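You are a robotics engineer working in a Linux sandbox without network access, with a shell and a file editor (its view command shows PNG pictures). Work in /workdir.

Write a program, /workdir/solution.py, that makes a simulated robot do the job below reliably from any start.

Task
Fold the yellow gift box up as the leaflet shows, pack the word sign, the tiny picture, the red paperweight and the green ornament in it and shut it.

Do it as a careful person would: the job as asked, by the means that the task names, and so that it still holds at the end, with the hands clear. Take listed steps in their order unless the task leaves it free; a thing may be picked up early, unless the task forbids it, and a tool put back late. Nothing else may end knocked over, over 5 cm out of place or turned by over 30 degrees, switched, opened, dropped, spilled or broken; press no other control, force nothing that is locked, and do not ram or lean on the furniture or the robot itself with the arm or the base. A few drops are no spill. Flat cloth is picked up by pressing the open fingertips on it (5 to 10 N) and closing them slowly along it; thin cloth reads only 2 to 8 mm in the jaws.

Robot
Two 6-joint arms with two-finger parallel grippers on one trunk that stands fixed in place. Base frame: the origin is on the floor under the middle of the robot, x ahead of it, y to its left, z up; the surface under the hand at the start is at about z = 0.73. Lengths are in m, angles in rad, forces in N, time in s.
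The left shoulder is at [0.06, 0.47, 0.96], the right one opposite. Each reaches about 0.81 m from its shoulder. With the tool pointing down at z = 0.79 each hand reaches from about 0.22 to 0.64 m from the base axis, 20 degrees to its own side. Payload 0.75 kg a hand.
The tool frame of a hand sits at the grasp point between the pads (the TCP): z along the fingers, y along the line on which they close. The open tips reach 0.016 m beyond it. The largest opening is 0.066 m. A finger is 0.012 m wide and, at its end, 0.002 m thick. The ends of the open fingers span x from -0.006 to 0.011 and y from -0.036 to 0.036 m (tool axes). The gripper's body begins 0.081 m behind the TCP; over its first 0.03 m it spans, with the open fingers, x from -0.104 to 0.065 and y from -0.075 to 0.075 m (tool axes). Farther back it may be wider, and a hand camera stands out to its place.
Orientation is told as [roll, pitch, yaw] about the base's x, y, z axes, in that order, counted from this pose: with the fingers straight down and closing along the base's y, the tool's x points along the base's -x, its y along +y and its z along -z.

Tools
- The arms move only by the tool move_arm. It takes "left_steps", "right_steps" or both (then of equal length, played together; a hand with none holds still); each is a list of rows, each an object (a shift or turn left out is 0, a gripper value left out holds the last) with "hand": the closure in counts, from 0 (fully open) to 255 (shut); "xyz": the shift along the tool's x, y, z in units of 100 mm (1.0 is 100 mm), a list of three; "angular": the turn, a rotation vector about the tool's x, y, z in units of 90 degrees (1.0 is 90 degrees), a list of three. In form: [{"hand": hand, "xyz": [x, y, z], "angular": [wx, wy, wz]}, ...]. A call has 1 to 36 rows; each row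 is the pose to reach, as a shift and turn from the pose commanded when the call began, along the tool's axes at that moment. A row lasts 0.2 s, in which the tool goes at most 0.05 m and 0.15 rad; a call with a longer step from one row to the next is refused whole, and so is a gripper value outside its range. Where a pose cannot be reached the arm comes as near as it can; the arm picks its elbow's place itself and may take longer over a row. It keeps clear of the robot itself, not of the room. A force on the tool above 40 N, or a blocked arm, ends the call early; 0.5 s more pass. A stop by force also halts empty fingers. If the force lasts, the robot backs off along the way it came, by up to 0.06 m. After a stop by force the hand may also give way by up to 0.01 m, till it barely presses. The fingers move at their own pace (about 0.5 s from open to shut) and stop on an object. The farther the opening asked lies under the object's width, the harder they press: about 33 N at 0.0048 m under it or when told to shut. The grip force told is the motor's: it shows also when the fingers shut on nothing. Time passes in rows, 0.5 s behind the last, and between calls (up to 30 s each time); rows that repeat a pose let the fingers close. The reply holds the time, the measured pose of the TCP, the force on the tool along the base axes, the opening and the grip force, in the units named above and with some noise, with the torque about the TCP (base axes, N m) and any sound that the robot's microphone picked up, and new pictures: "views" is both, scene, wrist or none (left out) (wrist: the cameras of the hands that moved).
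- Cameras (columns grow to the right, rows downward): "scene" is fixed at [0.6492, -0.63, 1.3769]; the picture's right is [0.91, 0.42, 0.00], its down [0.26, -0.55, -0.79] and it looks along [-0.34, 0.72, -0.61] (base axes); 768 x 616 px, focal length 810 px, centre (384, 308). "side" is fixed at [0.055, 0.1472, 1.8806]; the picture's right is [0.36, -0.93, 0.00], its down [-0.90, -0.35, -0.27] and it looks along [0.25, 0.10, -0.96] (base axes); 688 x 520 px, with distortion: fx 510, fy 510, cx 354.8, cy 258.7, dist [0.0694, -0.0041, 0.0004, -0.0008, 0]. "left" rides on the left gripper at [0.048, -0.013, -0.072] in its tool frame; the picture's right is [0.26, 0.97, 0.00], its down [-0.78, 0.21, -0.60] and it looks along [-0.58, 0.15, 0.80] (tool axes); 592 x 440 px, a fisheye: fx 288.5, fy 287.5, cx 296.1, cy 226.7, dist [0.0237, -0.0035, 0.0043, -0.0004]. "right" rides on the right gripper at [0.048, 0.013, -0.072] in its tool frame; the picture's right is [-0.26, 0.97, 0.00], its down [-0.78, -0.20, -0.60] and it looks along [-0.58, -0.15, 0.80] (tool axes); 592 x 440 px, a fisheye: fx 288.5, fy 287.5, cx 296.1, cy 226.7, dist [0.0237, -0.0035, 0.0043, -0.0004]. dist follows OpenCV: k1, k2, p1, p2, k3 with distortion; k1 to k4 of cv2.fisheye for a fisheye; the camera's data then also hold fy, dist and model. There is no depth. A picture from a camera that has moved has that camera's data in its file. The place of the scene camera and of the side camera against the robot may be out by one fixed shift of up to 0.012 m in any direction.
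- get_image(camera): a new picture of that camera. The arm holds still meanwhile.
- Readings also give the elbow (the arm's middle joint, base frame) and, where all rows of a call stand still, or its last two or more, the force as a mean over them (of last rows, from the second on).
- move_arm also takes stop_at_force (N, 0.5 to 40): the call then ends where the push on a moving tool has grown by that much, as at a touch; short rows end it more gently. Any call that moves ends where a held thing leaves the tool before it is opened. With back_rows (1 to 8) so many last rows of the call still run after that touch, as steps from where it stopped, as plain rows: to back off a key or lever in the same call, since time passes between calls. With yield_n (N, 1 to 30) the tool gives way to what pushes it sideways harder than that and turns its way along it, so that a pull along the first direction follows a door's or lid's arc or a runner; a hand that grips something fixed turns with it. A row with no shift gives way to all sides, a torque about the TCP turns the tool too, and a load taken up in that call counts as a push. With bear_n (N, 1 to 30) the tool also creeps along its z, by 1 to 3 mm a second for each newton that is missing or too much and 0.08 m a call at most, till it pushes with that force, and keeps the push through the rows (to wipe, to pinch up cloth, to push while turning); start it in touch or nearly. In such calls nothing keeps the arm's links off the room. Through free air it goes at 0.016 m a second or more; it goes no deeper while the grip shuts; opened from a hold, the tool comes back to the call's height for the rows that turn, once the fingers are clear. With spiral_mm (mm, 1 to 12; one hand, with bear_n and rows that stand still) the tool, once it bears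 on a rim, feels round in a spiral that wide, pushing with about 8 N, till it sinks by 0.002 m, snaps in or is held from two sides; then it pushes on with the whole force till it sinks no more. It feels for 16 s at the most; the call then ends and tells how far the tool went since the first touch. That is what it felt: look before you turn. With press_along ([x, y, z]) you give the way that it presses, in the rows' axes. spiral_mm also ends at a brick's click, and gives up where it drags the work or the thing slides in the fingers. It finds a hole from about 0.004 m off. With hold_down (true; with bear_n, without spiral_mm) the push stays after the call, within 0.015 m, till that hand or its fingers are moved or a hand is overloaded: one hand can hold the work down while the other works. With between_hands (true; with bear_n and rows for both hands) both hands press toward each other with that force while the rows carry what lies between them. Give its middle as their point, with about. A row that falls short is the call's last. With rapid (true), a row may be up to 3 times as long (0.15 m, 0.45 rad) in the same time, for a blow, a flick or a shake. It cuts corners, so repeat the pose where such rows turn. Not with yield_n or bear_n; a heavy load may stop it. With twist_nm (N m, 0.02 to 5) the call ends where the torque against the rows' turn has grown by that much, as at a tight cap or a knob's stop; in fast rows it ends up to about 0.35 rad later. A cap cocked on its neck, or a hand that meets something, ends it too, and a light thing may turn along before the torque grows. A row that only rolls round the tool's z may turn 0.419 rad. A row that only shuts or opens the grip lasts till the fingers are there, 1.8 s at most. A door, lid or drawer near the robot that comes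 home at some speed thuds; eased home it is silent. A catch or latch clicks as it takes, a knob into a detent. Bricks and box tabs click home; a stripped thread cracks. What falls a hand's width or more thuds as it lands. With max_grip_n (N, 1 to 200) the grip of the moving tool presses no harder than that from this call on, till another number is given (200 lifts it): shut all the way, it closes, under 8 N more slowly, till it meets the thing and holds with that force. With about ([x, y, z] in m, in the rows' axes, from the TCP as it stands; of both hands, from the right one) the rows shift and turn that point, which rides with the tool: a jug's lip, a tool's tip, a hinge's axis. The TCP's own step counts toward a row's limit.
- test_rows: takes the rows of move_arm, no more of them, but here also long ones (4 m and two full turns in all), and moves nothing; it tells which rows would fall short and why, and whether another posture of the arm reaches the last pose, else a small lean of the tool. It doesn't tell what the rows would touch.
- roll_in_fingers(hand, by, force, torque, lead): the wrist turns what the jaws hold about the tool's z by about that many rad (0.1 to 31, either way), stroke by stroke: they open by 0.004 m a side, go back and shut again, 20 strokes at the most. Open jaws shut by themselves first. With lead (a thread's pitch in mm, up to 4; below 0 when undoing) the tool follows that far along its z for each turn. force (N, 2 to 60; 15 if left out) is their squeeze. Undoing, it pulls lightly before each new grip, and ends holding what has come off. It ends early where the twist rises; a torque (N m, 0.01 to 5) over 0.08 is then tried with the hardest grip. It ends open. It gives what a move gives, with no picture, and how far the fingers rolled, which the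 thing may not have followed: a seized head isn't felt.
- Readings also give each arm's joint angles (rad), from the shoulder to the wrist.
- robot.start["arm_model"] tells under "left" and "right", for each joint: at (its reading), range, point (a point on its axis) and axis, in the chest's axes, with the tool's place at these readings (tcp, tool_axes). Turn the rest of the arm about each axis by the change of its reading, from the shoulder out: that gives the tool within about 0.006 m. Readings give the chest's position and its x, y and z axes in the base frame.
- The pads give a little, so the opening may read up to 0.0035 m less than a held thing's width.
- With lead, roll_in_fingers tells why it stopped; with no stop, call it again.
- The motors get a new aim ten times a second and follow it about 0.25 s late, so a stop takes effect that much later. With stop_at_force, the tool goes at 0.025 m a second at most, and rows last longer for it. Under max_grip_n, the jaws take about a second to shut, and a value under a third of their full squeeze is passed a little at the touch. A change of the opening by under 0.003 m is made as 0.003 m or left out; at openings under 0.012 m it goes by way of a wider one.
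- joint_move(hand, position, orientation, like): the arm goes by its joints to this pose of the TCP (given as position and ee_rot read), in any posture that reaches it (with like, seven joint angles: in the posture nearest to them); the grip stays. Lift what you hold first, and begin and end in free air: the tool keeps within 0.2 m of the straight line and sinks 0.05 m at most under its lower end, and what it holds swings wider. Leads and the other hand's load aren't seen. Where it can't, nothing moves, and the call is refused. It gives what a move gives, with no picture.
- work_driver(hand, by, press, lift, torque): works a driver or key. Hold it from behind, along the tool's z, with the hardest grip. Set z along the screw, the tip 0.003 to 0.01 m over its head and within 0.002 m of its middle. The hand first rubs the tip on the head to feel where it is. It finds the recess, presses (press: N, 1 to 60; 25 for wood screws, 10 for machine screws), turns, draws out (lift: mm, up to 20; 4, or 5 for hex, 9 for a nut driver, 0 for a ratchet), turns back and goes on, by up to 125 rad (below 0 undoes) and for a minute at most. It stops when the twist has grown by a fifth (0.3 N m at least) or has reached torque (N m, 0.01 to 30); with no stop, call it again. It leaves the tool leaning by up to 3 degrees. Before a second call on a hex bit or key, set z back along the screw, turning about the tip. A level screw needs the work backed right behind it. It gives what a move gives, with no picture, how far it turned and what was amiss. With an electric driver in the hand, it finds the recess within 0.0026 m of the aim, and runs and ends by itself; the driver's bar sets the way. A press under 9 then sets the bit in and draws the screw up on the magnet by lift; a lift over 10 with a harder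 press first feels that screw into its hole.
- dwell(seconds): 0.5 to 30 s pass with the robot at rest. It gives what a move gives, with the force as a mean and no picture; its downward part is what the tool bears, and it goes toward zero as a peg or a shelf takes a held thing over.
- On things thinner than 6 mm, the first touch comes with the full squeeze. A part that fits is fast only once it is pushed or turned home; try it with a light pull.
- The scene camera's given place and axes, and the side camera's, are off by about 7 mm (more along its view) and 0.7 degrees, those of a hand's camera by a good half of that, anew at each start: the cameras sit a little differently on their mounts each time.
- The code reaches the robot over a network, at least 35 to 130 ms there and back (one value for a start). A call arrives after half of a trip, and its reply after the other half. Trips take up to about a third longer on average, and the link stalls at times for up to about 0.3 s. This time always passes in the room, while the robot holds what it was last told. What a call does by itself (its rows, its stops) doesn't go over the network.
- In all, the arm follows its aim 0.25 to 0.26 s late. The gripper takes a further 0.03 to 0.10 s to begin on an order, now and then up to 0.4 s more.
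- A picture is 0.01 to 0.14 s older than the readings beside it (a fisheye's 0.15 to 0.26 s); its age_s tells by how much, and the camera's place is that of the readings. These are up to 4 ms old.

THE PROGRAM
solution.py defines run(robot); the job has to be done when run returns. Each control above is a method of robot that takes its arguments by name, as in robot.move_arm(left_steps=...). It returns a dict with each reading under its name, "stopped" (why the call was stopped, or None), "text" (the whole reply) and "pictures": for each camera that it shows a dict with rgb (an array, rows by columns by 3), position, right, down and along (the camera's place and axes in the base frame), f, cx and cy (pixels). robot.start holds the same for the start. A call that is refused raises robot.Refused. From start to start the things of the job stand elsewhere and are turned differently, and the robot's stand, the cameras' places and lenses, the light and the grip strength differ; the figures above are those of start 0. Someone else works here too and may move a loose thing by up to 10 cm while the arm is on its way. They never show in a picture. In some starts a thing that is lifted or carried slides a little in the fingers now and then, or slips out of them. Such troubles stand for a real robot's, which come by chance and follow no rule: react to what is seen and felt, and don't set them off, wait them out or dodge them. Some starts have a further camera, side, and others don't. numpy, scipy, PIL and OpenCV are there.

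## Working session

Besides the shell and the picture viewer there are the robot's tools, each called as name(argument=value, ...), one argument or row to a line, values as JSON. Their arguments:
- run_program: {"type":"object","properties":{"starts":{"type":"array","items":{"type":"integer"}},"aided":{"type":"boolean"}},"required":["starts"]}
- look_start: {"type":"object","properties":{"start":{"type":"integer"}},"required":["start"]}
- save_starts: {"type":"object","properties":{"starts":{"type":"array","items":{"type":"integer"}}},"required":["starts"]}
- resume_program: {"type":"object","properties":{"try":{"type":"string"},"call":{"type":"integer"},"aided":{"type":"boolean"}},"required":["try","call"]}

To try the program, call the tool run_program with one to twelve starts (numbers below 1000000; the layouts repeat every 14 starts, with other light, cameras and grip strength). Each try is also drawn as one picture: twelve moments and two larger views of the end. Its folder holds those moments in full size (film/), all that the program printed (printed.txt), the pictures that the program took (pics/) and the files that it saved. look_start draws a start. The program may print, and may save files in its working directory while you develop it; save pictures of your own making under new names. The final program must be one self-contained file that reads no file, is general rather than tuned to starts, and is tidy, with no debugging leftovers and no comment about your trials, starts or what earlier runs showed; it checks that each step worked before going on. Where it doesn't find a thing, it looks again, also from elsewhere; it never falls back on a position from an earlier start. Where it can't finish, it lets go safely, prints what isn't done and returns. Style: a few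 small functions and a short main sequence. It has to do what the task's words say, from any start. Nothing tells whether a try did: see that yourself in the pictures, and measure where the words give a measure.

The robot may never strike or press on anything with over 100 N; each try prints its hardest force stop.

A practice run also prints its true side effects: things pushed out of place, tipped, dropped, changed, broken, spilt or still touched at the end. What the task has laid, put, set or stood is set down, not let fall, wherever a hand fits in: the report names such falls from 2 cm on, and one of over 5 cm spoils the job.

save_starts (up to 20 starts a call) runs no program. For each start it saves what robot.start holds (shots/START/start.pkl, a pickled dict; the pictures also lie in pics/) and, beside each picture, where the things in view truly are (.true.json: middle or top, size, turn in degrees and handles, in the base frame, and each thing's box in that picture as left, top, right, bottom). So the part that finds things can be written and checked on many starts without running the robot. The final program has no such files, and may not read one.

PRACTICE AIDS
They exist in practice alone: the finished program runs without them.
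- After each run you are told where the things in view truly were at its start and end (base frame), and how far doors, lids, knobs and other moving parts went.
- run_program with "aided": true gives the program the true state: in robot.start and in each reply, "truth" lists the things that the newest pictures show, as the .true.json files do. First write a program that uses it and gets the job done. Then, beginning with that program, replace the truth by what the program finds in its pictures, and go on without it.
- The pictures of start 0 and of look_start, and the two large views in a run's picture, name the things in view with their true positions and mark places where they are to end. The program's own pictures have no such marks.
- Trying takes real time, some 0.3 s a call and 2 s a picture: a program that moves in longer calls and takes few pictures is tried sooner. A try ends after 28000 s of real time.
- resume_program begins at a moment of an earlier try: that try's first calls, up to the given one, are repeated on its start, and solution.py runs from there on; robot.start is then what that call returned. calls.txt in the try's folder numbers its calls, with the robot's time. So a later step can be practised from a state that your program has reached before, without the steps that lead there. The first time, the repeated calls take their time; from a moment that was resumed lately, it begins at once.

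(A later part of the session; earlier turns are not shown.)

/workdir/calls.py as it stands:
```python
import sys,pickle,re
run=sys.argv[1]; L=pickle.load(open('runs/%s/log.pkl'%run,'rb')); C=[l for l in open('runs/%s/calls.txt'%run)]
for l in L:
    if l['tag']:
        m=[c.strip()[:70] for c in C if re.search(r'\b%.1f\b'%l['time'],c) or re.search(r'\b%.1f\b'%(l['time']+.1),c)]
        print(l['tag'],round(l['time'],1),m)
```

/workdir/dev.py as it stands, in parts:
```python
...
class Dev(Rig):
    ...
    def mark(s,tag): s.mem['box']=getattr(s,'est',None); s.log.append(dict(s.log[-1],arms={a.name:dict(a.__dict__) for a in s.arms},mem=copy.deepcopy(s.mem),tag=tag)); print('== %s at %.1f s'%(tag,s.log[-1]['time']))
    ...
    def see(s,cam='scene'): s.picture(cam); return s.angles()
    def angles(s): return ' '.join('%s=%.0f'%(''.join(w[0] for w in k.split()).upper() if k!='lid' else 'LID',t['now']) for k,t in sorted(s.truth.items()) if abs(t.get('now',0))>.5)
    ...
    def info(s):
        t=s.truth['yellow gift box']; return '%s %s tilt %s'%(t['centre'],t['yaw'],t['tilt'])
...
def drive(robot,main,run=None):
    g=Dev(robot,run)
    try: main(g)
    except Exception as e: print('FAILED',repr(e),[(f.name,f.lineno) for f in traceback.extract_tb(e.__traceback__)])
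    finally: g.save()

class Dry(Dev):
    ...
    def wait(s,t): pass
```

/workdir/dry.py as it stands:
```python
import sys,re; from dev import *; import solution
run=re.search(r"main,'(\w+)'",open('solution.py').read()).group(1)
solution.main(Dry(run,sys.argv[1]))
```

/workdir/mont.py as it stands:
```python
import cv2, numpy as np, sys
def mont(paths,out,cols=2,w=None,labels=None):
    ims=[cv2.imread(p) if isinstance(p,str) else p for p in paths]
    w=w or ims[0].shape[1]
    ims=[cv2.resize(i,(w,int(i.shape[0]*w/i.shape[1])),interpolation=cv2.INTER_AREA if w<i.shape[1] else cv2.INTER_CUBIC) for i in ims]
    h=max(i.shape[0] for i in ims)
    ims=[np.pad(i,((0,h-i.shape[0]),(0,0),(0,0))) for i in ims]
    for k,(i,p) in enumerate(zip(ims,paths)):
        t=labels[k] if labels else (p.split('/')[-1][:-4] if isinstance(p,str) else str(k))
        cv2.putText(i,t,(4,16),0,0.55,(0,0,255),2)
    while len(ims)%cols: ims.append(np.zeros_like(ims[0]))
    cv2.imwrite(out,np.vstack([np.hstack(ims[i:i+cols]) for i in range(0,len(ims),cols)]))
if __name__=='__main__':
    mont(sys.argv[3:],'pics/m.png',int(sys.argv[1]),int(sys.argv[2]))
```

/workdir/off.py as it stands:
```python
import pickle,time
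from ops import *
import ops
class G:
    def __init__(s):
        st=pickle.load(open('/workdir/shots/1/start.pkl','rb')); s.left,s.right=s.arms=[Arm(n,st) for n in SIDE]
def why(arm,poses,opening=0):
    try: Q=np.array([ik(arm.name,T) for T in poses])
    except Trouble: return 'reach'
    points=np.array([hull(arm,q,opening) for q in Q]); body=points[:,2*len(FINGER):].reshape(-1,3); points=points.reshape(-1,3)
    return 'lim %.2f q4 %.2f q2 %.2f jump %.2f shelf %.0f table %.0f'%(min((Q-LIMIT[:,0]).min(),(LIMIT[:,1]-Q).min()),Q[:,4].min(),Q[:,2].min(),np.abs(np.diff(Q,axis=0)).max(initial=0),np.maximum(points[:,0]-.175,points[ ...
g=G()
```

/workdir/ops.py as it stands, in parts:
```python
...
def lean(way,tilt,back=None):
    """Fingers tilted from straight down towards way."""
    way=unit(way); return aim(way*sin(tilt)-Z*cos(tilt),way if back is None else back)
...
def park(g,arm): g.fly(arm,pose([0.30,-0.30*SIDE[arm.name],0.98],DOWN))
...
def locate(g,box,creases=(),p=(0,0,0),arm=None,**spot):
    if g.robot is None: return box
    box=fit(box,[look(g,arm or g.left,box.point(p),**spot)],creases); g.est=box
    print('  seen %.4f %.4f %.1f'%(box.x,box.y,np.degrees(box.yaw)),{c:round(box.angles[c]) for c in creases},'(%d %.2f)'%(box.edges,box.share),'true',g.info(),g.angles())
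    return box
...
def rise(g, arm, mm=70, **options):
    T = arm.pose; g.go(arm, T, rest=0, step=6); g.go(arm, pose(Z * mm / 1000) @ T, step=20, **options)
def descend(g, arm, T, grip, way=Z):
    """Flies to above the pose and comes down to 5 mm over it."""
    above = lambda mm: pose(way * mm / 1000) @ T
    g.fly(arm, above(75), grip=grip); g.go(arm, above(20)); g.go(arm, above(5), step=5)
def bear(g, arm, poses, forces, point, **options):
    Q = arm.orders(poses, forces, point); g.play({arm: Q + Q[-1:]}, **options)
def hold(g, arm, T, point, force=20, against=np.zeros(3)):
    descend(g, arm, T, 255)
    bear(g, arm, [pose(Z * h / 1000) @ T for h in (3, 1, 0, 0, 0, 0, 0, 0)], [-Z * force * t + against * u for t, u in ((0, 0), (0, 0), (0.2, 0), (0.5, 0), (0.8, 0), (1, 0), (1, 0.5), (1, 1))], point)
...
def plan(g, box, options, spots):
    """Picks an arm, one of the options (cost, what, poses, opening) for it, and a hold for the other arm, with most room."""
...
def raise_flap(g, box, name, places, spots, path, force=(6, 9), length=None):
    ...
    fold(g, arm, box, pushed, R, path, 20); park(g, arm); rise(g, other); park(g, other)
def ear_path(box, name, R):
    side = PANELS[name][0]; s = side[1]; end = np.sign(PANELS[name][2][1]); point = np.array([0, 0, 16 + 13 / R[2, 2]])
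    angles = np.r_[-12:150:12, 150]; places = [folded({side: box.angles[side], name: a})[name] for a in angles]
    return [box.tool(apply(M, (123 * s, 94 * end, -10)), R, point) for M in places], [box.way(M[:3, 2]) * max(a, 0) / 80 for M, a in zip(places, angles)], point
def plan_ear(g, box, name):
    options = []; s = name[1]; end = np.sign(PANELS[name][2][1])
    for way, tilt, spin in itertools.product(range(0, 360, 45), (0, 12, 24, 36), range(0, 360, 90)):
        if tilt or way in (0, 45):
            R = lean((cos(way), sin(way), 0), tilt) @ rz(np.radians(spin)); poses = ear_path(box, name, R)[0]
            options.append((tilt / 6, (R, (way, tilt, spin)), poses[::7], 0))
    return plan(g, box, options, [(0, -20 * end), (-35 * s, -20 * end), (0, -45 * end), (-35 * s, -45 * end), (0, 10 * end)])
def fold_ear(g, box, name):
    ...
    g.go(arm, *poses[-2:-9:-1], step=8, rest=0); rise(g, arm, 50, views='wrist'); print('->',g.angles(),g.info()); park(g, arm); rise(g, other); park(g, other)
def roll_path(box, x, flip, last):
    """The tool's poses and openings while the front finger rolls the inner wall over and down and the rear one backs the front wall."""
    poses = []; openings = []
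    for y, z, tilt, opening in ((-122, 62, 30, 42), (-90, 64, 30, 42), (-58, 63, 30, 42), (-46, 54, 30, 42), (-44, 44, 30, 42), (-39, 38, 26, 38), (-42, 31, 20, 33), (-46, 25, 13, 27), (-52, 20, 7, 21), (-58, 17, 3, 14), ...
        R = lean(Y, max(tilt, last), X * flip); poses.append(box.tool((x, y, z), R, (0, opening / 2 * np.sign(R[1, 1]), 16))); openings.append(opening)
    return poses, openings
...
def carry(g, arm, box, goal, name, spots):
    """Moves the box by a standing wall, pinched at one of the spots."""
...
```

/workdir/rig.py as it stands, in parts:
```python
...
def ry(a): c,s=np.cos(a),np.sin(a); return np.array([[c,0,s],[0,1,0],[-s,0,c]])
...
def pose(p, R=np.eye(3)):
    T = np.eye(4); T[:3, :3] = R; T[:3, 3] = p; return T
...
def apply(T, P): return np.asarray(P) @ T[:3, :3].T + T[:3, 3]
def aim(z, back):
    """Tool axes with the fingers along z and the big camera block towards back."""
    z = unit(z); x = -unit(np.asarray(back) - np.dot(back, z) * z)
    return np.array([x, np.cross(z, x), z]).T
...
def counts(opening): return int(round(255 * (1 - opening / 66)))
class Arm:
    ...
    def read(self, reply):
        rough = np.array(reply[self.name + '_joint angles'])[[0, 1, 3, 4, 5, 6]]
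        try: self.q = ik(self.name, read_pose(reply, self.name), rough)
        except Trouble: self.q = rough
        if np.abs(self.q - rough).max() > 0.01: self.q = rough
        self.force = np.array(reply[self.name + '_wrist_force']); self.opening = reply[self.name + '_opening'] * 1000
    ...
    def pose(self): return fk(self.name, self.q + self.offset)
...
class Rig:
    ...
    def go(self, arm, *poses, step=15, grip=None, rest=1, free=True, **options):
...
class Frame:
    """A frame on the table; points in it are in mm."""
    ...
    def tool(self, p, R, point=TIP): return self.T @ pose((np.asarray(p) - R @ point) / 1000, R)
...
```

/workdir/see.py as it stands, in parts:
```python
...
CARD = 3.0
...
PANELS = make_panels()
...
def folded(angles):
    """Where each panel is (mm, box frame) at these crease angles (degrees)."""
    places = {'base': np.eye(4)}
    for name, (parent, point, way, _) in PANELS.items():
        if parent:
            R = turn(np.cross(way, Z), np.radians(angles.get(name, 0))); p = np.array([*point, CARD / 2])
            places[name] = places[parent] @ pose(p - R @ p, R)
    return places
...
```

View /workdir/pics/m.png

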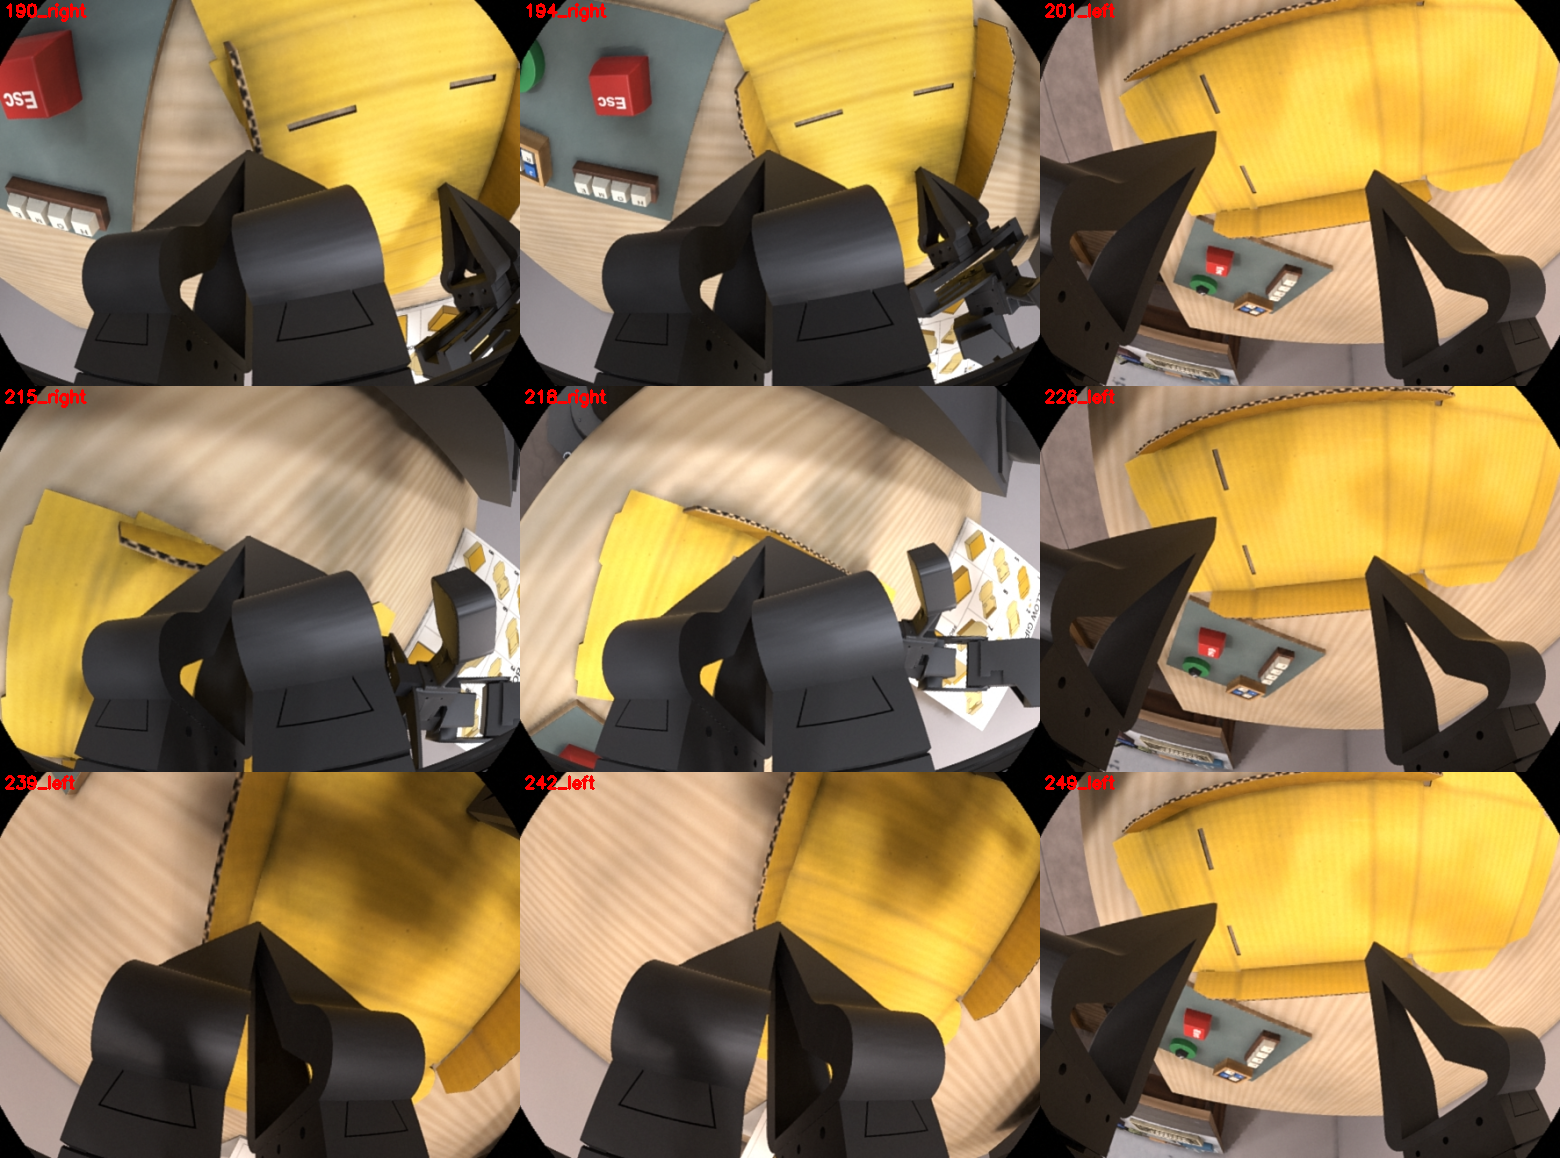

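```bash
cd /workdir; python3 calls.py 036_start1 | grep station
python3 - <<'E'
s=open('ops.py').read()
a=s.index('def ear_path'); b=s.index('def roll_path')
s=s[:a]+'''def pinch(box, name, spot, into, flip, cant, angles):
    """The tool's pose with the fingertips at a spot of a panel, entered along into, at these crease angles."""
    M = folded({**box.angles, **angles})[name]
    return box.tool(apply(M, (*spot, CARD / 2)), M[:3, :3] @ aim(into, np.cross(into, Z) * flip) @ ry(np.radians(cant)))
def plan_ear(g, box, name):
    s = name[1]; end = np.sign(PANELS[name][2][1]); options = []
    for flip, cant, side in itertools.product((1, -1), (0, 15, -15), (82, 90, 72)):
        path = lambda angles, how=(flip, cant), side=side: [pinch(box, name, (104 * s, 98 * end), -X * s, *how, {name: a, ('side', s): side}) for a in angles]
        options.append((abs(cant) / 5 + abs(side - 82) / 3, (path, (flip, cant, side)), path(range(0, 141, 35)), 20))
    return plan(g, box, options, [(0, -20 * end), (-35 * s, -20 * end), (0, -45 * end), (-35 * s, -45 * end), (0, 10 * end)])
def bend(g, arm, path, start, most, end, seconds):
    """Pinches a panel, turns it far over about its crease, holds it there so that the crease sets and lets go."""
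    A, B = path([start, end]); descend(g, arm, A, counts(30), -A[:3, 2]); g.go(arm, A, step=3); g.go(arm, A, grip=255, rest=3, free=False)
    print('  grip %.1f'%arm.opening,end=' ')
    g.go(arm, *path(np.linspace(start, most, 20)), step=15, free=False); g.wait(seconds); g.see(arm.name); print('  ',g.angles(),end=' ')
    g.go(arm, *path(np.linspace(most, end, 8)), step=15, free=False); g.go(arm, B, grip=counts(22), rest=2, free=False)
    g.go(arm, B @ pose(-Z * 0.07), views='wrist'); print('->',g.angles(),g.info())
def fold_ear(g, box, name):
    arm, (path, _), other, T, point = plan_ear(g, box, name); park(g, arm); hold(g, other, T, point, 18)
    bend(g, arm, path, box.angles.get(name, 0), 140, 85, 10); park(g, arm); rise(g, other); park(g, other)
'''+s[b:]
open('ops.py','w').write(s)
E
cat > solution.py <<'E'
import sys; sys.path.insert(0,'/workdir')
from dev import *; from ops import *
def run(robot): drive(robot,main,'036_start1')
def main(g):
    box=g.est
    for name in (('front ear',1),('front ear',-1),('back ear',1),('back ear',-1)):
        fold_ear(g,box,name); box.angles[name]=80; box=locate(g,box,[name]); g.est=box; g.mark(str(name))
E
python3 dry.py station
```

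```text
station 385.9 ['136 385.9 s move_arm', '137 386.0 s get_image']Traceback (most recent call last):
  File "/workdir/dry.py", line 3, in <module>
    solution.main(Dry(run,sys.argv[1]))
    ~~~~~~~~~~~~~^^^^^^^^^^^^^^^^^^^^^^
  File "/workdir/solution.py", line 7, in main
    fold_ear(g,box,name); box.angles[name]=80; box=locate(g,box,[name]); g.est=box; g.mark(str(name))
    ~~~~~~~~^^^^^^^^^^^^
  File "/workdir/ops.py", line 158, in fold_ear
    arm, (path, _), other, T, point = plan_ear(g, box, name); park(g, arm); hold(g, other, T, point, 18)
                                      ~~~~~~~~^^^^^^^^^^^^^^
  File "/workdir/ops.py", line 149, in plan_ear
    return plan(g, box, options, [(0, -20 * end), (-35 * s, -20 * end), (0, -45 * end), (-35 * s, -45 * end), (0, 10 * end)])
  File "/workdir/ops.py", line 71, in plan
    if len(best) == 1: raise Trouble('the hands cannot both reach the box')
                       ^^^^^^^^^^^^^^^^^^^^^^^^^^^^^^^^^^^^^^^^^^^^^^^^^^^^
rig.Trouble: the hands cannot both reach the box
```

```bash
cd /workdir; cat > t1.py <<'E'
from off import *
box=Box(.373,.109,np.radians(-25),{('side',-1):80,('side',1):80})
for name in (('front ear',1),('front ear',-1),('back ear',1),('back ear',-1)):
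    s = name[1]; end = np.sign(PANELS[name][2][1])
    for arm in g.arms:
      for flip in (1,-1):
        P=[pinch(box, name, (104 * s, 98 * end), -X * s, flip,0, {name: a, ('side', s): 82}) for a in range(0,141,35)]
        print(name,arm.name,flip,why(arm,P,20),end=' ')
        try: print([round(ik(arm.name,T)[5],1) for T in P], (box.T[:3,:3].T@-P[0][:3,0]).round(1))
        except Trouble: print()
E
python3 t1.py | sed 's/np.float64//g'
```

```text
('front ear', 1) left 1 reach 
('front ear', 1) left -1 reach 
('front ear', 1) right 1 reach 
('front ear', 1) right -1 reach 
('front ear', -1) left 1 lim 0.64 q4 0.65 q2 1.70 jump 0.60 shelf -13 table 99 [(-0.7), (-0.2), (0.4), (1.0), (1.6)] [ 0. -1.  0.]
('front ear', -1) left -1 lim 0.11 q4 0.65 q2 1.70 jump 5.72 shelf -12 table 99 [(2.4), (3.0), (-2.7), (-2.2), (-1.6)] [-0.  1.  0.]
('front ear', -1) right 1 reach 
('front ear', -1) right -1 reach 
('back ear', 1) left 1 lim 0.10 q4 1.24 q2 0.96 jump 5.64 shelf 168 table 99 [(1.7), (2.4), (3.0), (-2.6), (-2.0)] [-0.  1.  0.]
('back ear', 1) left -1 lim 0.26 q4 1.24 q2 0.96 jump 0.64 shelf 168 table 99 [(-1.4), (-0.8), (-0.1), (0.5), (1.1)] [ 0. -1.  0.]
('back ear', 1) right 1 reach 
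('back ear', 1) right -1 reach 
('back ear', -1) left 1 lim 0.15 q4 0.45 q2 2.01 jump 5.73 shelf 39 table 99 [(-1.2), (-1.8), (-2.4), (-3.0), (2.8)] [ 0. -1.  0.]
('back ear', -1) left -1 lim 0.79 q4 0.45 q2 2.01 jump 0.62 shelf 61 table 99 [(1.9), (1.3), (0.7), (0.2), (-0.4)] [-0.  1.  0.]
('back ear', -1) right 1 reach 
('back ear', -1) right -1 reach 
```

```bash
cd /workdir; nproc; cat > scan.py <<'E'
import os; os.environ['OMP_NUM_THREADS']=os.environ['OPENBLAS_NUM_THREADS']='1'
from off import *
import io,contextlib,multiprocessing,re
def score(f,*a):
    o=io.StringIO()
    try:
        with contextlib.redirect_stdout(o): f(*a)
        m=re.search(r'plan (\d+) (\w)',o.getvalue()); return '%2s%s'%(m.group(1),m.group(2))
    except Trouble: return ' --'
def scan(one,xs,ys,yaws):
    P=list(itertools.product(yaws,ys,xs))
    with multiprocessing.Pool() as p: R=dict(zip(P,p.map(one,P,1)))
    for a in yaws:
        print('yaw',a,'x',xs)
        for y in ys: print('  %.2f'%y,' | '.join(R[a,y,x] for x in xs))
E
cat > t1.py <<'E'
from scan import *
def one(p):
    a,y,x=p; box=Box(x,y,np.radians(a),{('side',-1):80,('side',1):80})
    return ''.join(score(plan_ear,g,box,(n,s)) for n in ('front ear','back ear') for s in (-1,1))+' '+score(plan_flap,g,box,'front',[(0,0),(15,0),(-15,0)],[(0,20),(-30,20),(0,45),(-30,45)],front_path,84.3)+score(plan_roll,g,box)
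scan(one,[.35,.375,.40],[.12,.15,.18],[-10,-30,-50,-70])
E
time python3 t1.py
```

```text
2
yaw -10 x [0.35, 0.375, 0.4]
  0.12  -- 4l22l26l 24r24r |  -- 0l23l26l 19r23r |  -- --24l24l  -- 8r
  0.15  -- 1l22l26l  -- 7r |  -- --23l26l  -- -- |  -- --22l26l  -- --
  0.18  -- --10l25l  -- -- |  -- --22l25l  -- -- |  -- --17l24l  -- --
yaw -30 x [0.35, 0.375, 0.4]
  0.12  -- --23l26l 23r18r |  -- --23l26l 23r24r |  -- --24l26l  5r16r
  0.15  -- 1l23l26l  --11r |  -- --23l26l  -- -- |  -- --23l26l  -- --
  0.18  -- --23l25l  -- -- |  -- --23l25l  -- -- |  -- --23l25l  -- --
yaw -50 x [0.35, 0.375, 0.4]
  0.12  --26r25l19l  -- -- |  3l19r23l24l 16r -- |  4l --26l21l  -- 8r
  0.15  -- 8r23l25l  -- -- |  -- --23l25l  -- -- |  -- --23l24l  -- --
  0.18  -- --23l25l  -- -- |  -- --23l25l  -- -- |  -- --23l23l  -- --
yaw -70 x [0.35, 0.375, 0.4]
  0.12  --26r26l15l  -- -- |  3l26r26l18l  -- -- |  6l25r26l --  -- --
  0.15  --25r26l15l  -- -- |  3l23r25l19l  -- -- |  5l20r24l10l  -- --
  0.18  --23r24l 9l  -- -- |  2l10r20l 7l  -- -- |  -- --15l 9l  -- --
real	0m19.229s
user	0m37.219s
sys	0m0.211s
```

```bash
cd /workdir
python3 - <<'E'
s=open('ops.py').read()
a=s.index('def plan_ear'); b=s.index('def bend')
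s=s[:a]+'''def ear_path(box, name, R):
    side = PANELS[name][0]; s = side[1]; end = np.sign(PANELS[name][2][1])
    angles = np.r_[-24:145:12]; places = [folded({side: box.angles[side] + 4, name: a})[name] for a in angles]
    return [box.tool(apply(M, (96 * s, 101 * end, -3)), R) for M in places], [box.way(M[:3, 2]) * max(a, 0) / 80 for M, a in zip(places, angles)]
def plan_ear(g, box, name):
    options = []; s = name[1]; end = np.sign(PANELS[name][2][1])
    for swing, tilt, spin in itertools.product((0, -20, 20, -35), (40, 30, 50), (0, 180)):
        R = lean(rz(np.radians(swing * s * end)) @ Y * -end, tilt) @ rz(np.radians(spin))
        options.append((abs(tilt - 40) / 5 + abs(swing) / 5, (R, (swing, tilt, spin)), ear_path(box, name, R)[0][::7], 0))
    return plan(g, box, options, [(0, -20 * end), (-35 * s, -20 * end), (0, -45 * end), (-35 * s, -45 * end), (0, 10 * end)])
'''+s[b:]
a=s.index('def fold_ear'); b=s.index('def roll_path')
s=s[:a]+'''def fold_ear(g, box, name):
    arm, (R, _), other, T, point = plan_ear(g, box, name); park(g, arm); hold(g, other, T, point, 18)
    poses, forces = ear_path(box, name, R); descend(g, arm, poses[0], 255); g.go(arm, poses[0], step=3)
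    bear(g, arm, poses[:8], forces[:8], TIP); g.see(arm.name); print('  ',g.angles(),end=' ')
    bear(g, arm, poses[8:], forces[8:], TIP); g.wait(10); g.see(arm.name); print('  ',g.angles(),end=' ')
    g.go(arm, *poses[-2:-8:-1], step=8, rest=0); rise(g, arm, 50, views='wrist'); print('->',g.angles(),g.info()); park(g, arm); rise(g, other); park(g, other)
'''+s[b:]
open('ops.py','w').write(s)
E
python3 dry.py station; python3 t1.py
```

```text
  plan 27 right (0, 30, 0) hold ((0, np.float64(20.0)), 25, -35, 45)
   LS=79 RS=76    LS=79 RS=76 -> LS=79 RS=76 [0.367, 0.1, 0.732] -26.0 tilt 0
== ('front ear', 1) at 385.9 s
yaw -10 x [0.35, 0.375, 0.4]
  0.12  --28r25l28l 24r24r | 12r28r28l28l 19r23r | 25r28r27l27l  -- 8r
  0.15  --28r25l27l  -- 7r | 12r28r27l27l  -- -- | 25r25r27l27l  -- --
  0.18  --28r25l25l  -- -- | 12r23r25l25l  -- -- | 21r12r24l24l  -- --
yaw -30 x [0.35, 0.375, 0.4]
  0.12  --27r28l28l 23r18r |  --27r28l27l 23r24r |  --27r27l25l  5r16r
  0.15  --27r27l27l  --11r |  --27r27l27l  -- -- |  --27r27l27l  -- --
  0.18  --27r26l26l  -- -- |  --27r25l25l  -- -- |  --28r25l25l  -- --
yaw -50 x [0.35, 0.375, 0.4]
  0.12  --28r28l25l  -- -- |  --28r28l14l 16r -- |  --28r27l --  -- 8r
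  0.15  --28r27l25l  -- -- |  --28r27l23l  -- -- |  --28r27l 5l  -- --
  0.18  --28r25l25l  -- -- |  --28r25l24l  -- -- |  --28r23l16l  -- --
yaw -70 x [0.35, 0.375, 0.4]
  0.12  -- 3r28l --  -- -- |  --27r28l --  -- -- |  --28r26l --  -- --
  0.15  -- 3r27l --  -- -- |  --27r26l --  -- -- |  --28r24l --  -- --
  0.18  -- 3r24l 9l  -- -- |  --25r20l --  -- -- |  --27r15l --  -- --Traceback (most recent call last):
  File "/workdir/dry.py", line 3, in <module>
    solution.main(Dry(run,sys.argv[1]))
    ~~~~~~~~~~~~~^^^^^^^^^^^^^^^^^^^^^^
  File "/workdir/solution.py", line 7, in main
    fold_ear(g,box,name); box.angles[name]=80; box=locate(g,box,[name]); g.est=box; g.mark(str(name))
    ~~~~~~~~^^^^^^^^^^^^
  File "/workdir/ops.py", line 162, in fold_ear
    arm, (R, _), other, T, point = plan_ear(g, box, name); park(g, arm); hold(g, other, T, point, 18)
                                   ~~~~~~~~^^^^^^^^^^^^^^
  File "/workdir/ops.py", line 153, in plan_ear
    return plan(g, box, options, [(0, -20 * end), (-35 * s, -20 * end), (0, -45 * end), (-35 * s, -45 * end), (0, 10 * end)])
  File "/workdir/ops.py", line 71, in plan
    if len(best) == 1: raise Trouble('the hands cannot both reach the box')
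                       ^^^^^^^^^^^^^^^^^^^^^^^^^^^^^^^^^^^^^^^^^^^^^^^^^^^^
rig.Trouble: the hands cannot both reach the box
```

```bash
cd /workdir; cat lay.py; python3 lay.py
```

```text
from core import *; from geo import *; import json,glob
ims=[]
for s in range(14):
    T={}
    for f in glob.glob(f'shots/{s}/pics/*.true.json'):
        for v in json.load(open(f)).values():
            if isinstance(v,list):
                for x in v: T[x['name']]=x
    res=.003; f=f'shots/{s}/pics/000_scene.png'; p=loadpic(f)
    im=rectify(p,(0,0),-np.pi/2,(-.6,.5),(0,.9),res,.73)[:,:,::-1].copy()
    px=lambda P:np.c_[(-P[:,1]+.6)/res,(.9-P[:,0])/res].round().astype(np.int32)
    b=T['yellow gift box']; O=np.vstack([HALF,HALF[::-1]*[-1,1]])/1e3@rz(D(b['yaw']))[:2,:2].T+b['centre'][:2]
    cv2.polylines(im,[px(O)],True,(0,0,255),1)
    for n in ['word sign','tiny picture','red paperweight','green ornament']:
        if n in T: cv2.circle(im,tuple(px(np.array([T[n]['centre']]))[0].tolist()),5,(255,0,0),1)
    for y in (-.47,.47):
        c=tuple(px(np.array([[.06,y]]))[0].tolist()); cv2.circle(im,c,int(.6/res),(0,255,0),1); cv2.circle(im,c,4,(0,255,0),-1)
    cv2.line(im,(0,int(.74/res)),(400,int(.74/res)),(255,255,0),1)
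    cv2.putText(im,f"{s} {b['yaw']:.0f} {b['centre'][0]:.2f},{b['centre'][1]:.2f}",(3,15),0,.5,(255,255,255),2); ims.append(im)
ims+=[ims[0]*0]*2
cv2.imwrite('pics/m.png',np.vstack([np.hstack(ims[i:i+4]) for i in range(0,16,4)]))
```

View /workdir/pics/m.png

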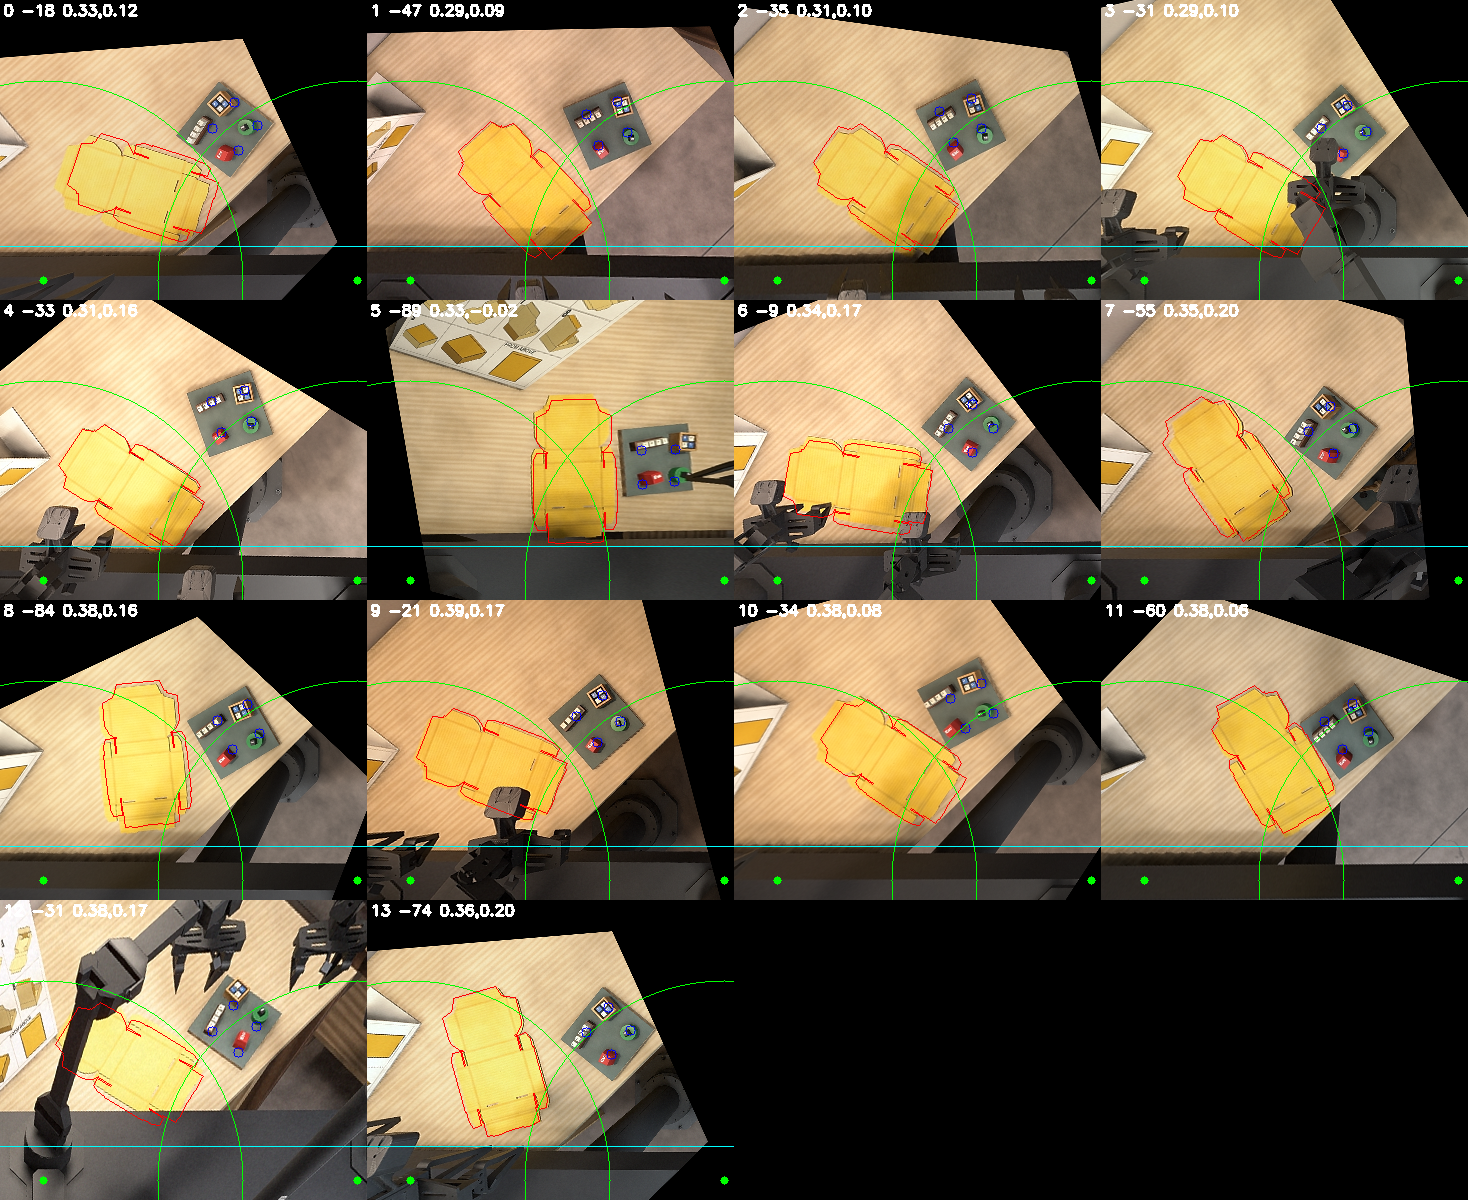

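```bash
cd /workdir; cat > solution.py <<'E'
import sys; sys.path.insert(0,'/workdir')
from dev import *; from ops import *
def run(robot): drive(robot,main,'036_start1')
def main(g):
    box=g.est
    for name in (('front ear',1),('back ear',1),('back ear',-1),('front ear',-1)):
        if name==('front ear',-1): box=carry(g,g.left,box,Frame(.39,.14,np.radians(-10)),('side',-1),[(-105,0),(-105,30),(-105,52)]); box=locate(g,box)
        fold_ear(g,box,name); box.angles[name]=80; box=locate(g,box,[name]); g.est=box; g.mark(str(name))
E
python3 dry.py station | cut -c1-100
```

```text
  plan 27 right (0, 30, 0) hold ((0, np.float64(20.0)), 25, -35, 45)
   LS=79 RS=76    LS=79 RS=76 -> LS=79 RS=76 [0.367, 0.1, 0.732] -26.0 tilt 0
== ('front ear', 1) at 385.9 s
  plan 28 left (0, 40, 0) hold ((0, np.float64(-20.0)), 25, 0, -45)
   LS=79 RS=76    LS=79 RS=76 -> LS=79 RS=76 [0.367, 0.1, 0.732] -26.0 tilt 0
== ('back ear', 1) at 385.9 s
  plan 28 left (0, 40, 0) hold ((0, np.float64(-20.0)), 25, 0, 45)
   LS=79 RS=76    LS=79 RS=76 -> LS=79 RS=76 [0.367, 0.1, 0.732] -26.0 tilt 0
== ('back ear', -1) at 385.9 s
  plan 25 right (20, 40, 0) hold ((0, np.float64(20.0)), 25, -35, 0)
   LS=79 RS=76    LS=79 RS=76 -> LS=79 RS=76 [0.367, 0.1, 0.732] -26.0 tilt 0
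== ('front ear', -1) at 385.9 s
```

resume_program(
  try="runs/036_start1",
  call=137,
  aided=true,
)

```text
start 1: the program ran to its end; ended at 640 s after 92 calls; force stops 1, the hardest at 40 N; side effects: gift box is still touched; gift box left front ear is still touched; picture: runs/037_start1/film.png
truly, at the start (base frame, m): yellow gift box middle [0.292, 0.093, 0.731], turned -47.0 degrees; word sign middle [0.559, -0.056, 0.75], turned -60.0 degrees; yellow gift box inside top [0.293, 0.094, 0.733], turned -47.0 degrees; tiny picture middle [0.596, -0.151, 0.748], turned -74.0 degrees; red paperweight middle [0.466, -0.092, 0.751], turned -52.0 degrees; green ornament middle [0.504, -0.179, 0.75], turned -86.0 degrees; yellow gift box back wall middle [0.358, 0.154, 0.731], turned to -0.0 degrees (shut 90.0, open 0.0); yellow gift box right back ear middle [0.429, 0.076, 0.731], turned to 0.0 degrees (shut 90.0, open 0.0); yellow gift box right side middle [0.363, 0.015, 0.731], turned to 0.0 degrees (shut 90.0, open 0.0); yellow gift box left back ear middle [0.287, 0.231, 0.731], turned to 0.0 degrees (shut 90.0, open 0.0); yellow gift box lid middle [0.421, 0.211, 0.731], turned to -0.0 degrees (shut 90.0, open 0.0); yellow gift box left side middle [0.221, 0.17, 0.731], turned to 0.0 degrees (shut 90.0, open 0.0); yellow gift box right front ear middle [0.296, -0.046, 0.731], turned to 0.0 degrees (shut 90.0, open 0.0); yellow gift box front wall middle [0.225, 0.032, 0.731], turned to -0.0 degrees (shut 90.0, open 0.0); yellow gift box right lid wing middle [0.488, 0.143, 0.731], turned to 0.0 degrees (shut 90.0, open 0.0); yellow gift box left lid wing middle [0.358, 0.283, 0.731], turned to 0.0 degrees (shut 90.0, open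 0.0)
truly, at the end (base frame, m): yellow gift box middle [0.419, 0.152, 0.731], turned -7.0 degrees; word sign middle [0.559, -0.056, 0.75], turned -60.0 degrees; yellow gift box inside top [0.419, 0.154, 0.733], turned -7.0 degrees; tiny picture middle [0.596, -0.151, 0.748], turned -74.0 degrees; red paperweight middle [0.466, -0.092, 0.751], turned -52.0 degrees; green ornament middle [0.504, -0.179, 0.75], turned -86.0 degrees; yellow gift box left front ear middle [0.305, 0.074, 0.737], turned to -1.6 degrees (shut 90.0, open 0.0); yellow gift box back wall middle [0.43, 0.242, 0.732], turned to 0.1 degrees (shut 90.0, open 0.0); yellow gift box right back ear middle [0.497, 0.212, 0.757], turned to 87.2 degrees (shut 90.0, open 0.0); yellow gift box right side middle [0.51, 0.141, 0.75], turned to 72.3 degrees (shut 90.0, open 0.0); yellow gift box left side middle [0.316, 0.165, 0.738], turned to 19.9 degrees (shut 90.0, open 0.0); yellow gift box front wall middle [0.408, 0.063, 0.732], turned to 0.8 degrees (shut 90.0, open 0.0); yellow gift box left back ear middle [0.332, 0.233, 0.759], turned to 84.0 degrees (shut 90.0, open 0.0); yellow gift box right front ear middle [0.478, 0.076, 0.757], turned to 86.7 degrees (shut 90.0, open 0.0); yellow gift box wall top middle [0.405, 0.04, 0.732], turned to 0.0 degrees (shut 90.0, open 0.0); yellow gift box inner wall middle [0.403, 0.018, 0.732], turned to 0.0 degrees (shut 90.0, open 0.0)
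truly, parts that move: yellow gift box back wall turns from 90 (shut) to 0 (open) degrees: -0 at the start, -0 to 0.4 on the way, 0.1 at the end; yellow gift box right back ear turns from 90 (shut) to 0 (open) degrees: 0 at the start, 0 to 147.5 on the way, 87.2 at the end; yellow gift box right side turns from 90 (shut) to 0 (open) degrees: 0 at the start, 0 to 85.4 on the way, 72.3 at the end; yellow gift box left back ear turns from 90 (shut) to 0 (open) degrees: 0 at the start, 0 to 141.8 on the way, 84 at the end; yellow gift box lid turns from 90 (shut) to 0 (open) degrees: -0 at the start, -0.1 to -0 on the way, 0 at the end; yellow gift box left side turns from 90 (shut) to 0 (open) degrees: 0 at the start, 0 to 99.6 on the way, 19.9 at the end; yellow gift box right front ear turns from 90 (shut) to 0 (open) degrees: 0 at the start, 0 to 146.8 on the way, 86.7 at the end; yellow gift box front wall turns from 90 (shut) to 0 (open) degrees: -0 at the start, -0 to 0.8 on the way, 0.8 at the end
restored 143 385.9 386.0 station
  plan 27 right (0, 30, 0) hold ((0, np.float64(20.0)), 25, -35, 45)
   LS=79 RFE=61 RS=85    LS=79 RFE=147 RS=71 -> LS=79 RFE=87 RS=71 [0.367, 0.1, 0.731] -26.0 tilt 0
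  seen 0.3737 0.1078 -25.0 {('front ear', 1): 88} (269 0.88) true [0.367, 0.099, 0.731] -26.0 tilt 0 LS=79 RFE=87 RS=71
== ('front ear', 1) at 450.4 s
  plan 28 left (0, 40, 0) hold ((0, np.float64(-20.0)), 25, 0, -45)
   LS=79 RBE=57 RFE=87 RS=85    LS=79 RBE=148 RFE=87 RS=72 -> LS=79 RBE=88 RFE=87 RS=72 [0.368, 0.101, 0.731] -26.0 tilt 0
  seen 0.3747 0.1097 -25.0 {('back ear', 1): 74} (260 0.90) true [0.368, 0.101, 0.732] -26.0 tilt 0 LS=79 RBE=88 RFE=87 RS=72
== ('back ear', 1) at 523.1 s
  plan 28 left (0, 40, 0) hold ((0, np.float64(-20.0)), 25, 0, 45)
   LBE=59 LS=86 RBE=88 RFE=87 RS=72    LBE=142 LS=75 RBE=88 RFE=87 RS=72 -> LBE=84 LS=74 RBE=88 RFE=87 RS=72 [0.369, 0.102, 0.731] -26.0 tilt 0
  seen 0.3736 0.1120 -25.4 {('back ear', -1): 80} (216 0.69) true [0.369, 0.102, 0.732] -26.0 tilt 0 LBE=84 LS=74 RBE=88 RFE=87 RS=72
== ('back ear', -1) at 589.8 s
  seen 0.3937 0.1349 -10.4 {} (269 0.89) true [0.388, 0.126, 0.732] -11.0 tilt 0 LBE=84 LS=79 RBE=88 RFE=87 RS=72
  plan 25 right (20, 40, 0) hold ((0, np.float64(20.0)), 25, -35, 0)
   FW=1 LBE=84 LFE=-3 LS=31 RBE=87 RFE=87 RS=72    >> 640s stopped in row 5 (right hand): the force on the tool passed its limit at 40 N (the readings are from after the stop); the commanded pose is now the measured one
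FAILED Trouble('the arm was stopped by force') [('drive', 57), ('main', 8), ('fold_ear', 165), ('bear', 42), ('play', 44), ('send', 45), ('play', 121)]
```

```bash
cd /workdir; python3 calls.py 037_start1 | tail -3; python3 mont.py 2 600 $(ls runs/037_start1/pics/*.png | tail -2) $(ls runs/037_start1/film/*.png | tail -2)
```

```text
('front ear', 1) 450.4 ['159 450.4 s move_arm', '160 450.5 s get_image']
('back ear', 1) 523.1 ['182 523.1 s move_arm', '183 523.2 s get_image']
('back ear', -1) 589.8 ['205 589.8 s move_arm', '206 589.9 s get_image']
```

View /workdir/pics/m.png

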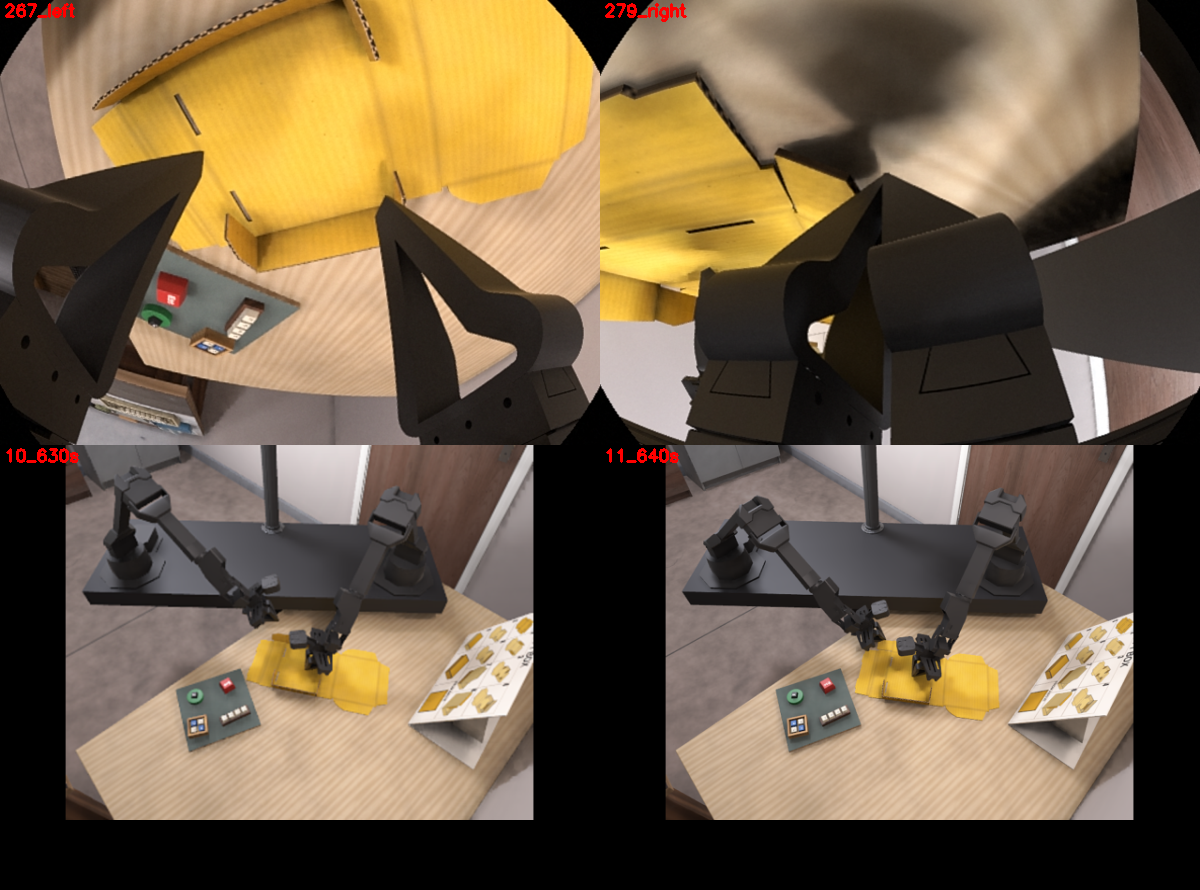

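```bash
cd /workdir
python3 - <<'E'
s=open('ops.py').read()
s=s.replace("angles = np.r_[-24:145:12]; places = [folded({side: box.angles[side] + 4, name: a})[name] for a in angles]\n    return [box.tool(apply(M, (96 * s, 101 * end, -3)), R) for M in places]",
"angles = np.r_[-24, -12, 0:141:10]; places = [folded({side: box.angles[side] + 4, name: max(a, 0)})[name] for a in angles]\n    return [box.tool(apply(M, (96 * s, 101 * end, min(a, 0) - 3)), R) for M, a in zip(places, angles)]")
s=s.replace("ear_path(box, name, R)[0][::7], 0))","ear_path(box, name, R)[0][::8], 0))")
s=s.replace("poses, forces = ear_path(box, name, R); descend(g, arm, poses[0], 255)","poses, forces = ear_path(box, name, R); descend(g, arm, poses[0], 255, -poses[0][:3, 2])")
open('ops.py','w').write(s)
E
cat > solution.py <<'E'
import sys; sys.path.insert(0,'/workdir')
from dev import *; from ops import *
def run(robot): drive(robot,main,'037_start1')
def main(g):
    box=g.est; name=('front ear',-1); spots=[(-105,0),(-105,30),(-105,-30)]
    box.angles['side',-1]=box.angles['side',1]=75
    box=carry(g,g.left,box,Frame(.395,.135,np.radians(-5)),('side',-1),spots); box=locate(g,box)
    fold_ear(g,box,name); box.angles[name]=80; box=locate(g,box,[name])
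    box=carry(g,g.left,box,Frame(.37,.115,np.radians(-25)),('side',-1),spots); box=locate(g,box); g.est=box; g.mark('ears')
    raise_flap(g,box,'front',[(0,0),(15,0),(-15,0)],[(0,20),(-30,20),(0,45),(-30,45)],front_path,(4,6),84.3)
    box.angles['front']=45; box=locate(g,box,['front','top','inner']); g.mark('front')
E
python3 dry.py "('back ear', -1)" | cut -c1-100
```

```text
  plan 25 right (20, 40, 0) hold ((0, np.float64(20.0)), 25, -35, -45)
   LBE=84 LS=74 RBE=88 RFE=87 RS=72    LBE=84 LS=74 RBE=88 RFE=87 RS=72 -> LBE=84 LS=74 RBE=88 RFE=8
== ears at 589.8 s
  plan 23 right (0, 0, 1) hold ((0, 45), 40, -70, -45)
  holder [-4.3  7.1  1.6]
  down r4.0 z-1.0 a-1 o66 F[-5.  0.];  seat r-28.7 z3.0 a3 o0 F[-5.  0.];  up r0.0 z11.7 a8 o0 F[-5.
  held 35 [ 0.  28.8  0. ]Traceback (most recent call last):
  File "/workdir/dry.py", line 3, in <module>
    solution.main(Dry(run,sys.argv[1]))
    ~~~~~~~~~~~~~^^^^^^^^^^^^^^^^^^^^^^
  File "/workdir/solution.py", line 10, in main
    raise_flap(g,box,'front',[(0,0),(15,0),(-15,0)],[(0,20),(-30,20),(0,45),(-30,45)],front_path,(4,6),84.3)
    ~~~~~~~~~~^^^^^^^^^^^^^^^^^^^^^^^^^^^^^^^^^^^^^^^^^^^^^^^^^^^^^^^^^^^^^^^^^^^^^^^^^^^^^^^^^^^^^^^^^^^^^^
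  File "/workdir/ops.py", line 139, in raise_flap
    fold(g, arm, box, pushed, R, path, 20); park(g, arm); rise(g, other); park(g, other)
    ~~~~^^^^^^^^^^^^^^^^^^^^^^^^^^^^^^^^^^
  File "/workdir/ops.py", line 120, in fold
    bear(g, arm, [blend(start, poses[0], 0.5), poses[0]] + poses, [np.zeros(3), forces[0] / 3] + forces, point)
    ~~~~^^^^^^^^^^^^^^^^^^^^^^^^^^^^^^^^^^^^^^^^^^^^^^^^^^^^^^^^^^^^^^^^^^^^^^^^^^^^^^^^^^^^^^^^^^^^^^^^^^^^^^^
  File "/workdir/ops.py", line 42, in bear
    Q = arm.orders(poses, forces, point); g.play({arm: Q + Q[-1:]}, **options)
  File "/workdir/rig.py", line 79, in orders
    q = ik(self.name, T, q + self.offset) - self.offset
        ~~^^^^^^^^^^^^^^^^^^^^^^^^^^^^^^^
  File "/workdir/rig.py", line 49, in ik
    if d>L+.299: raise Trouble('out of reach of the %s arm: %s'%(name,T[:3,3]))
                 ^^^^^^^^^^^^^^^^^^^^^^^^^^^^^^^^^^^^^^^^^^^^^^^^^^^^^^^^^^^^^^
rig.Trouble: out of reach of the right arm: [0.358 0.09  0.774]
```

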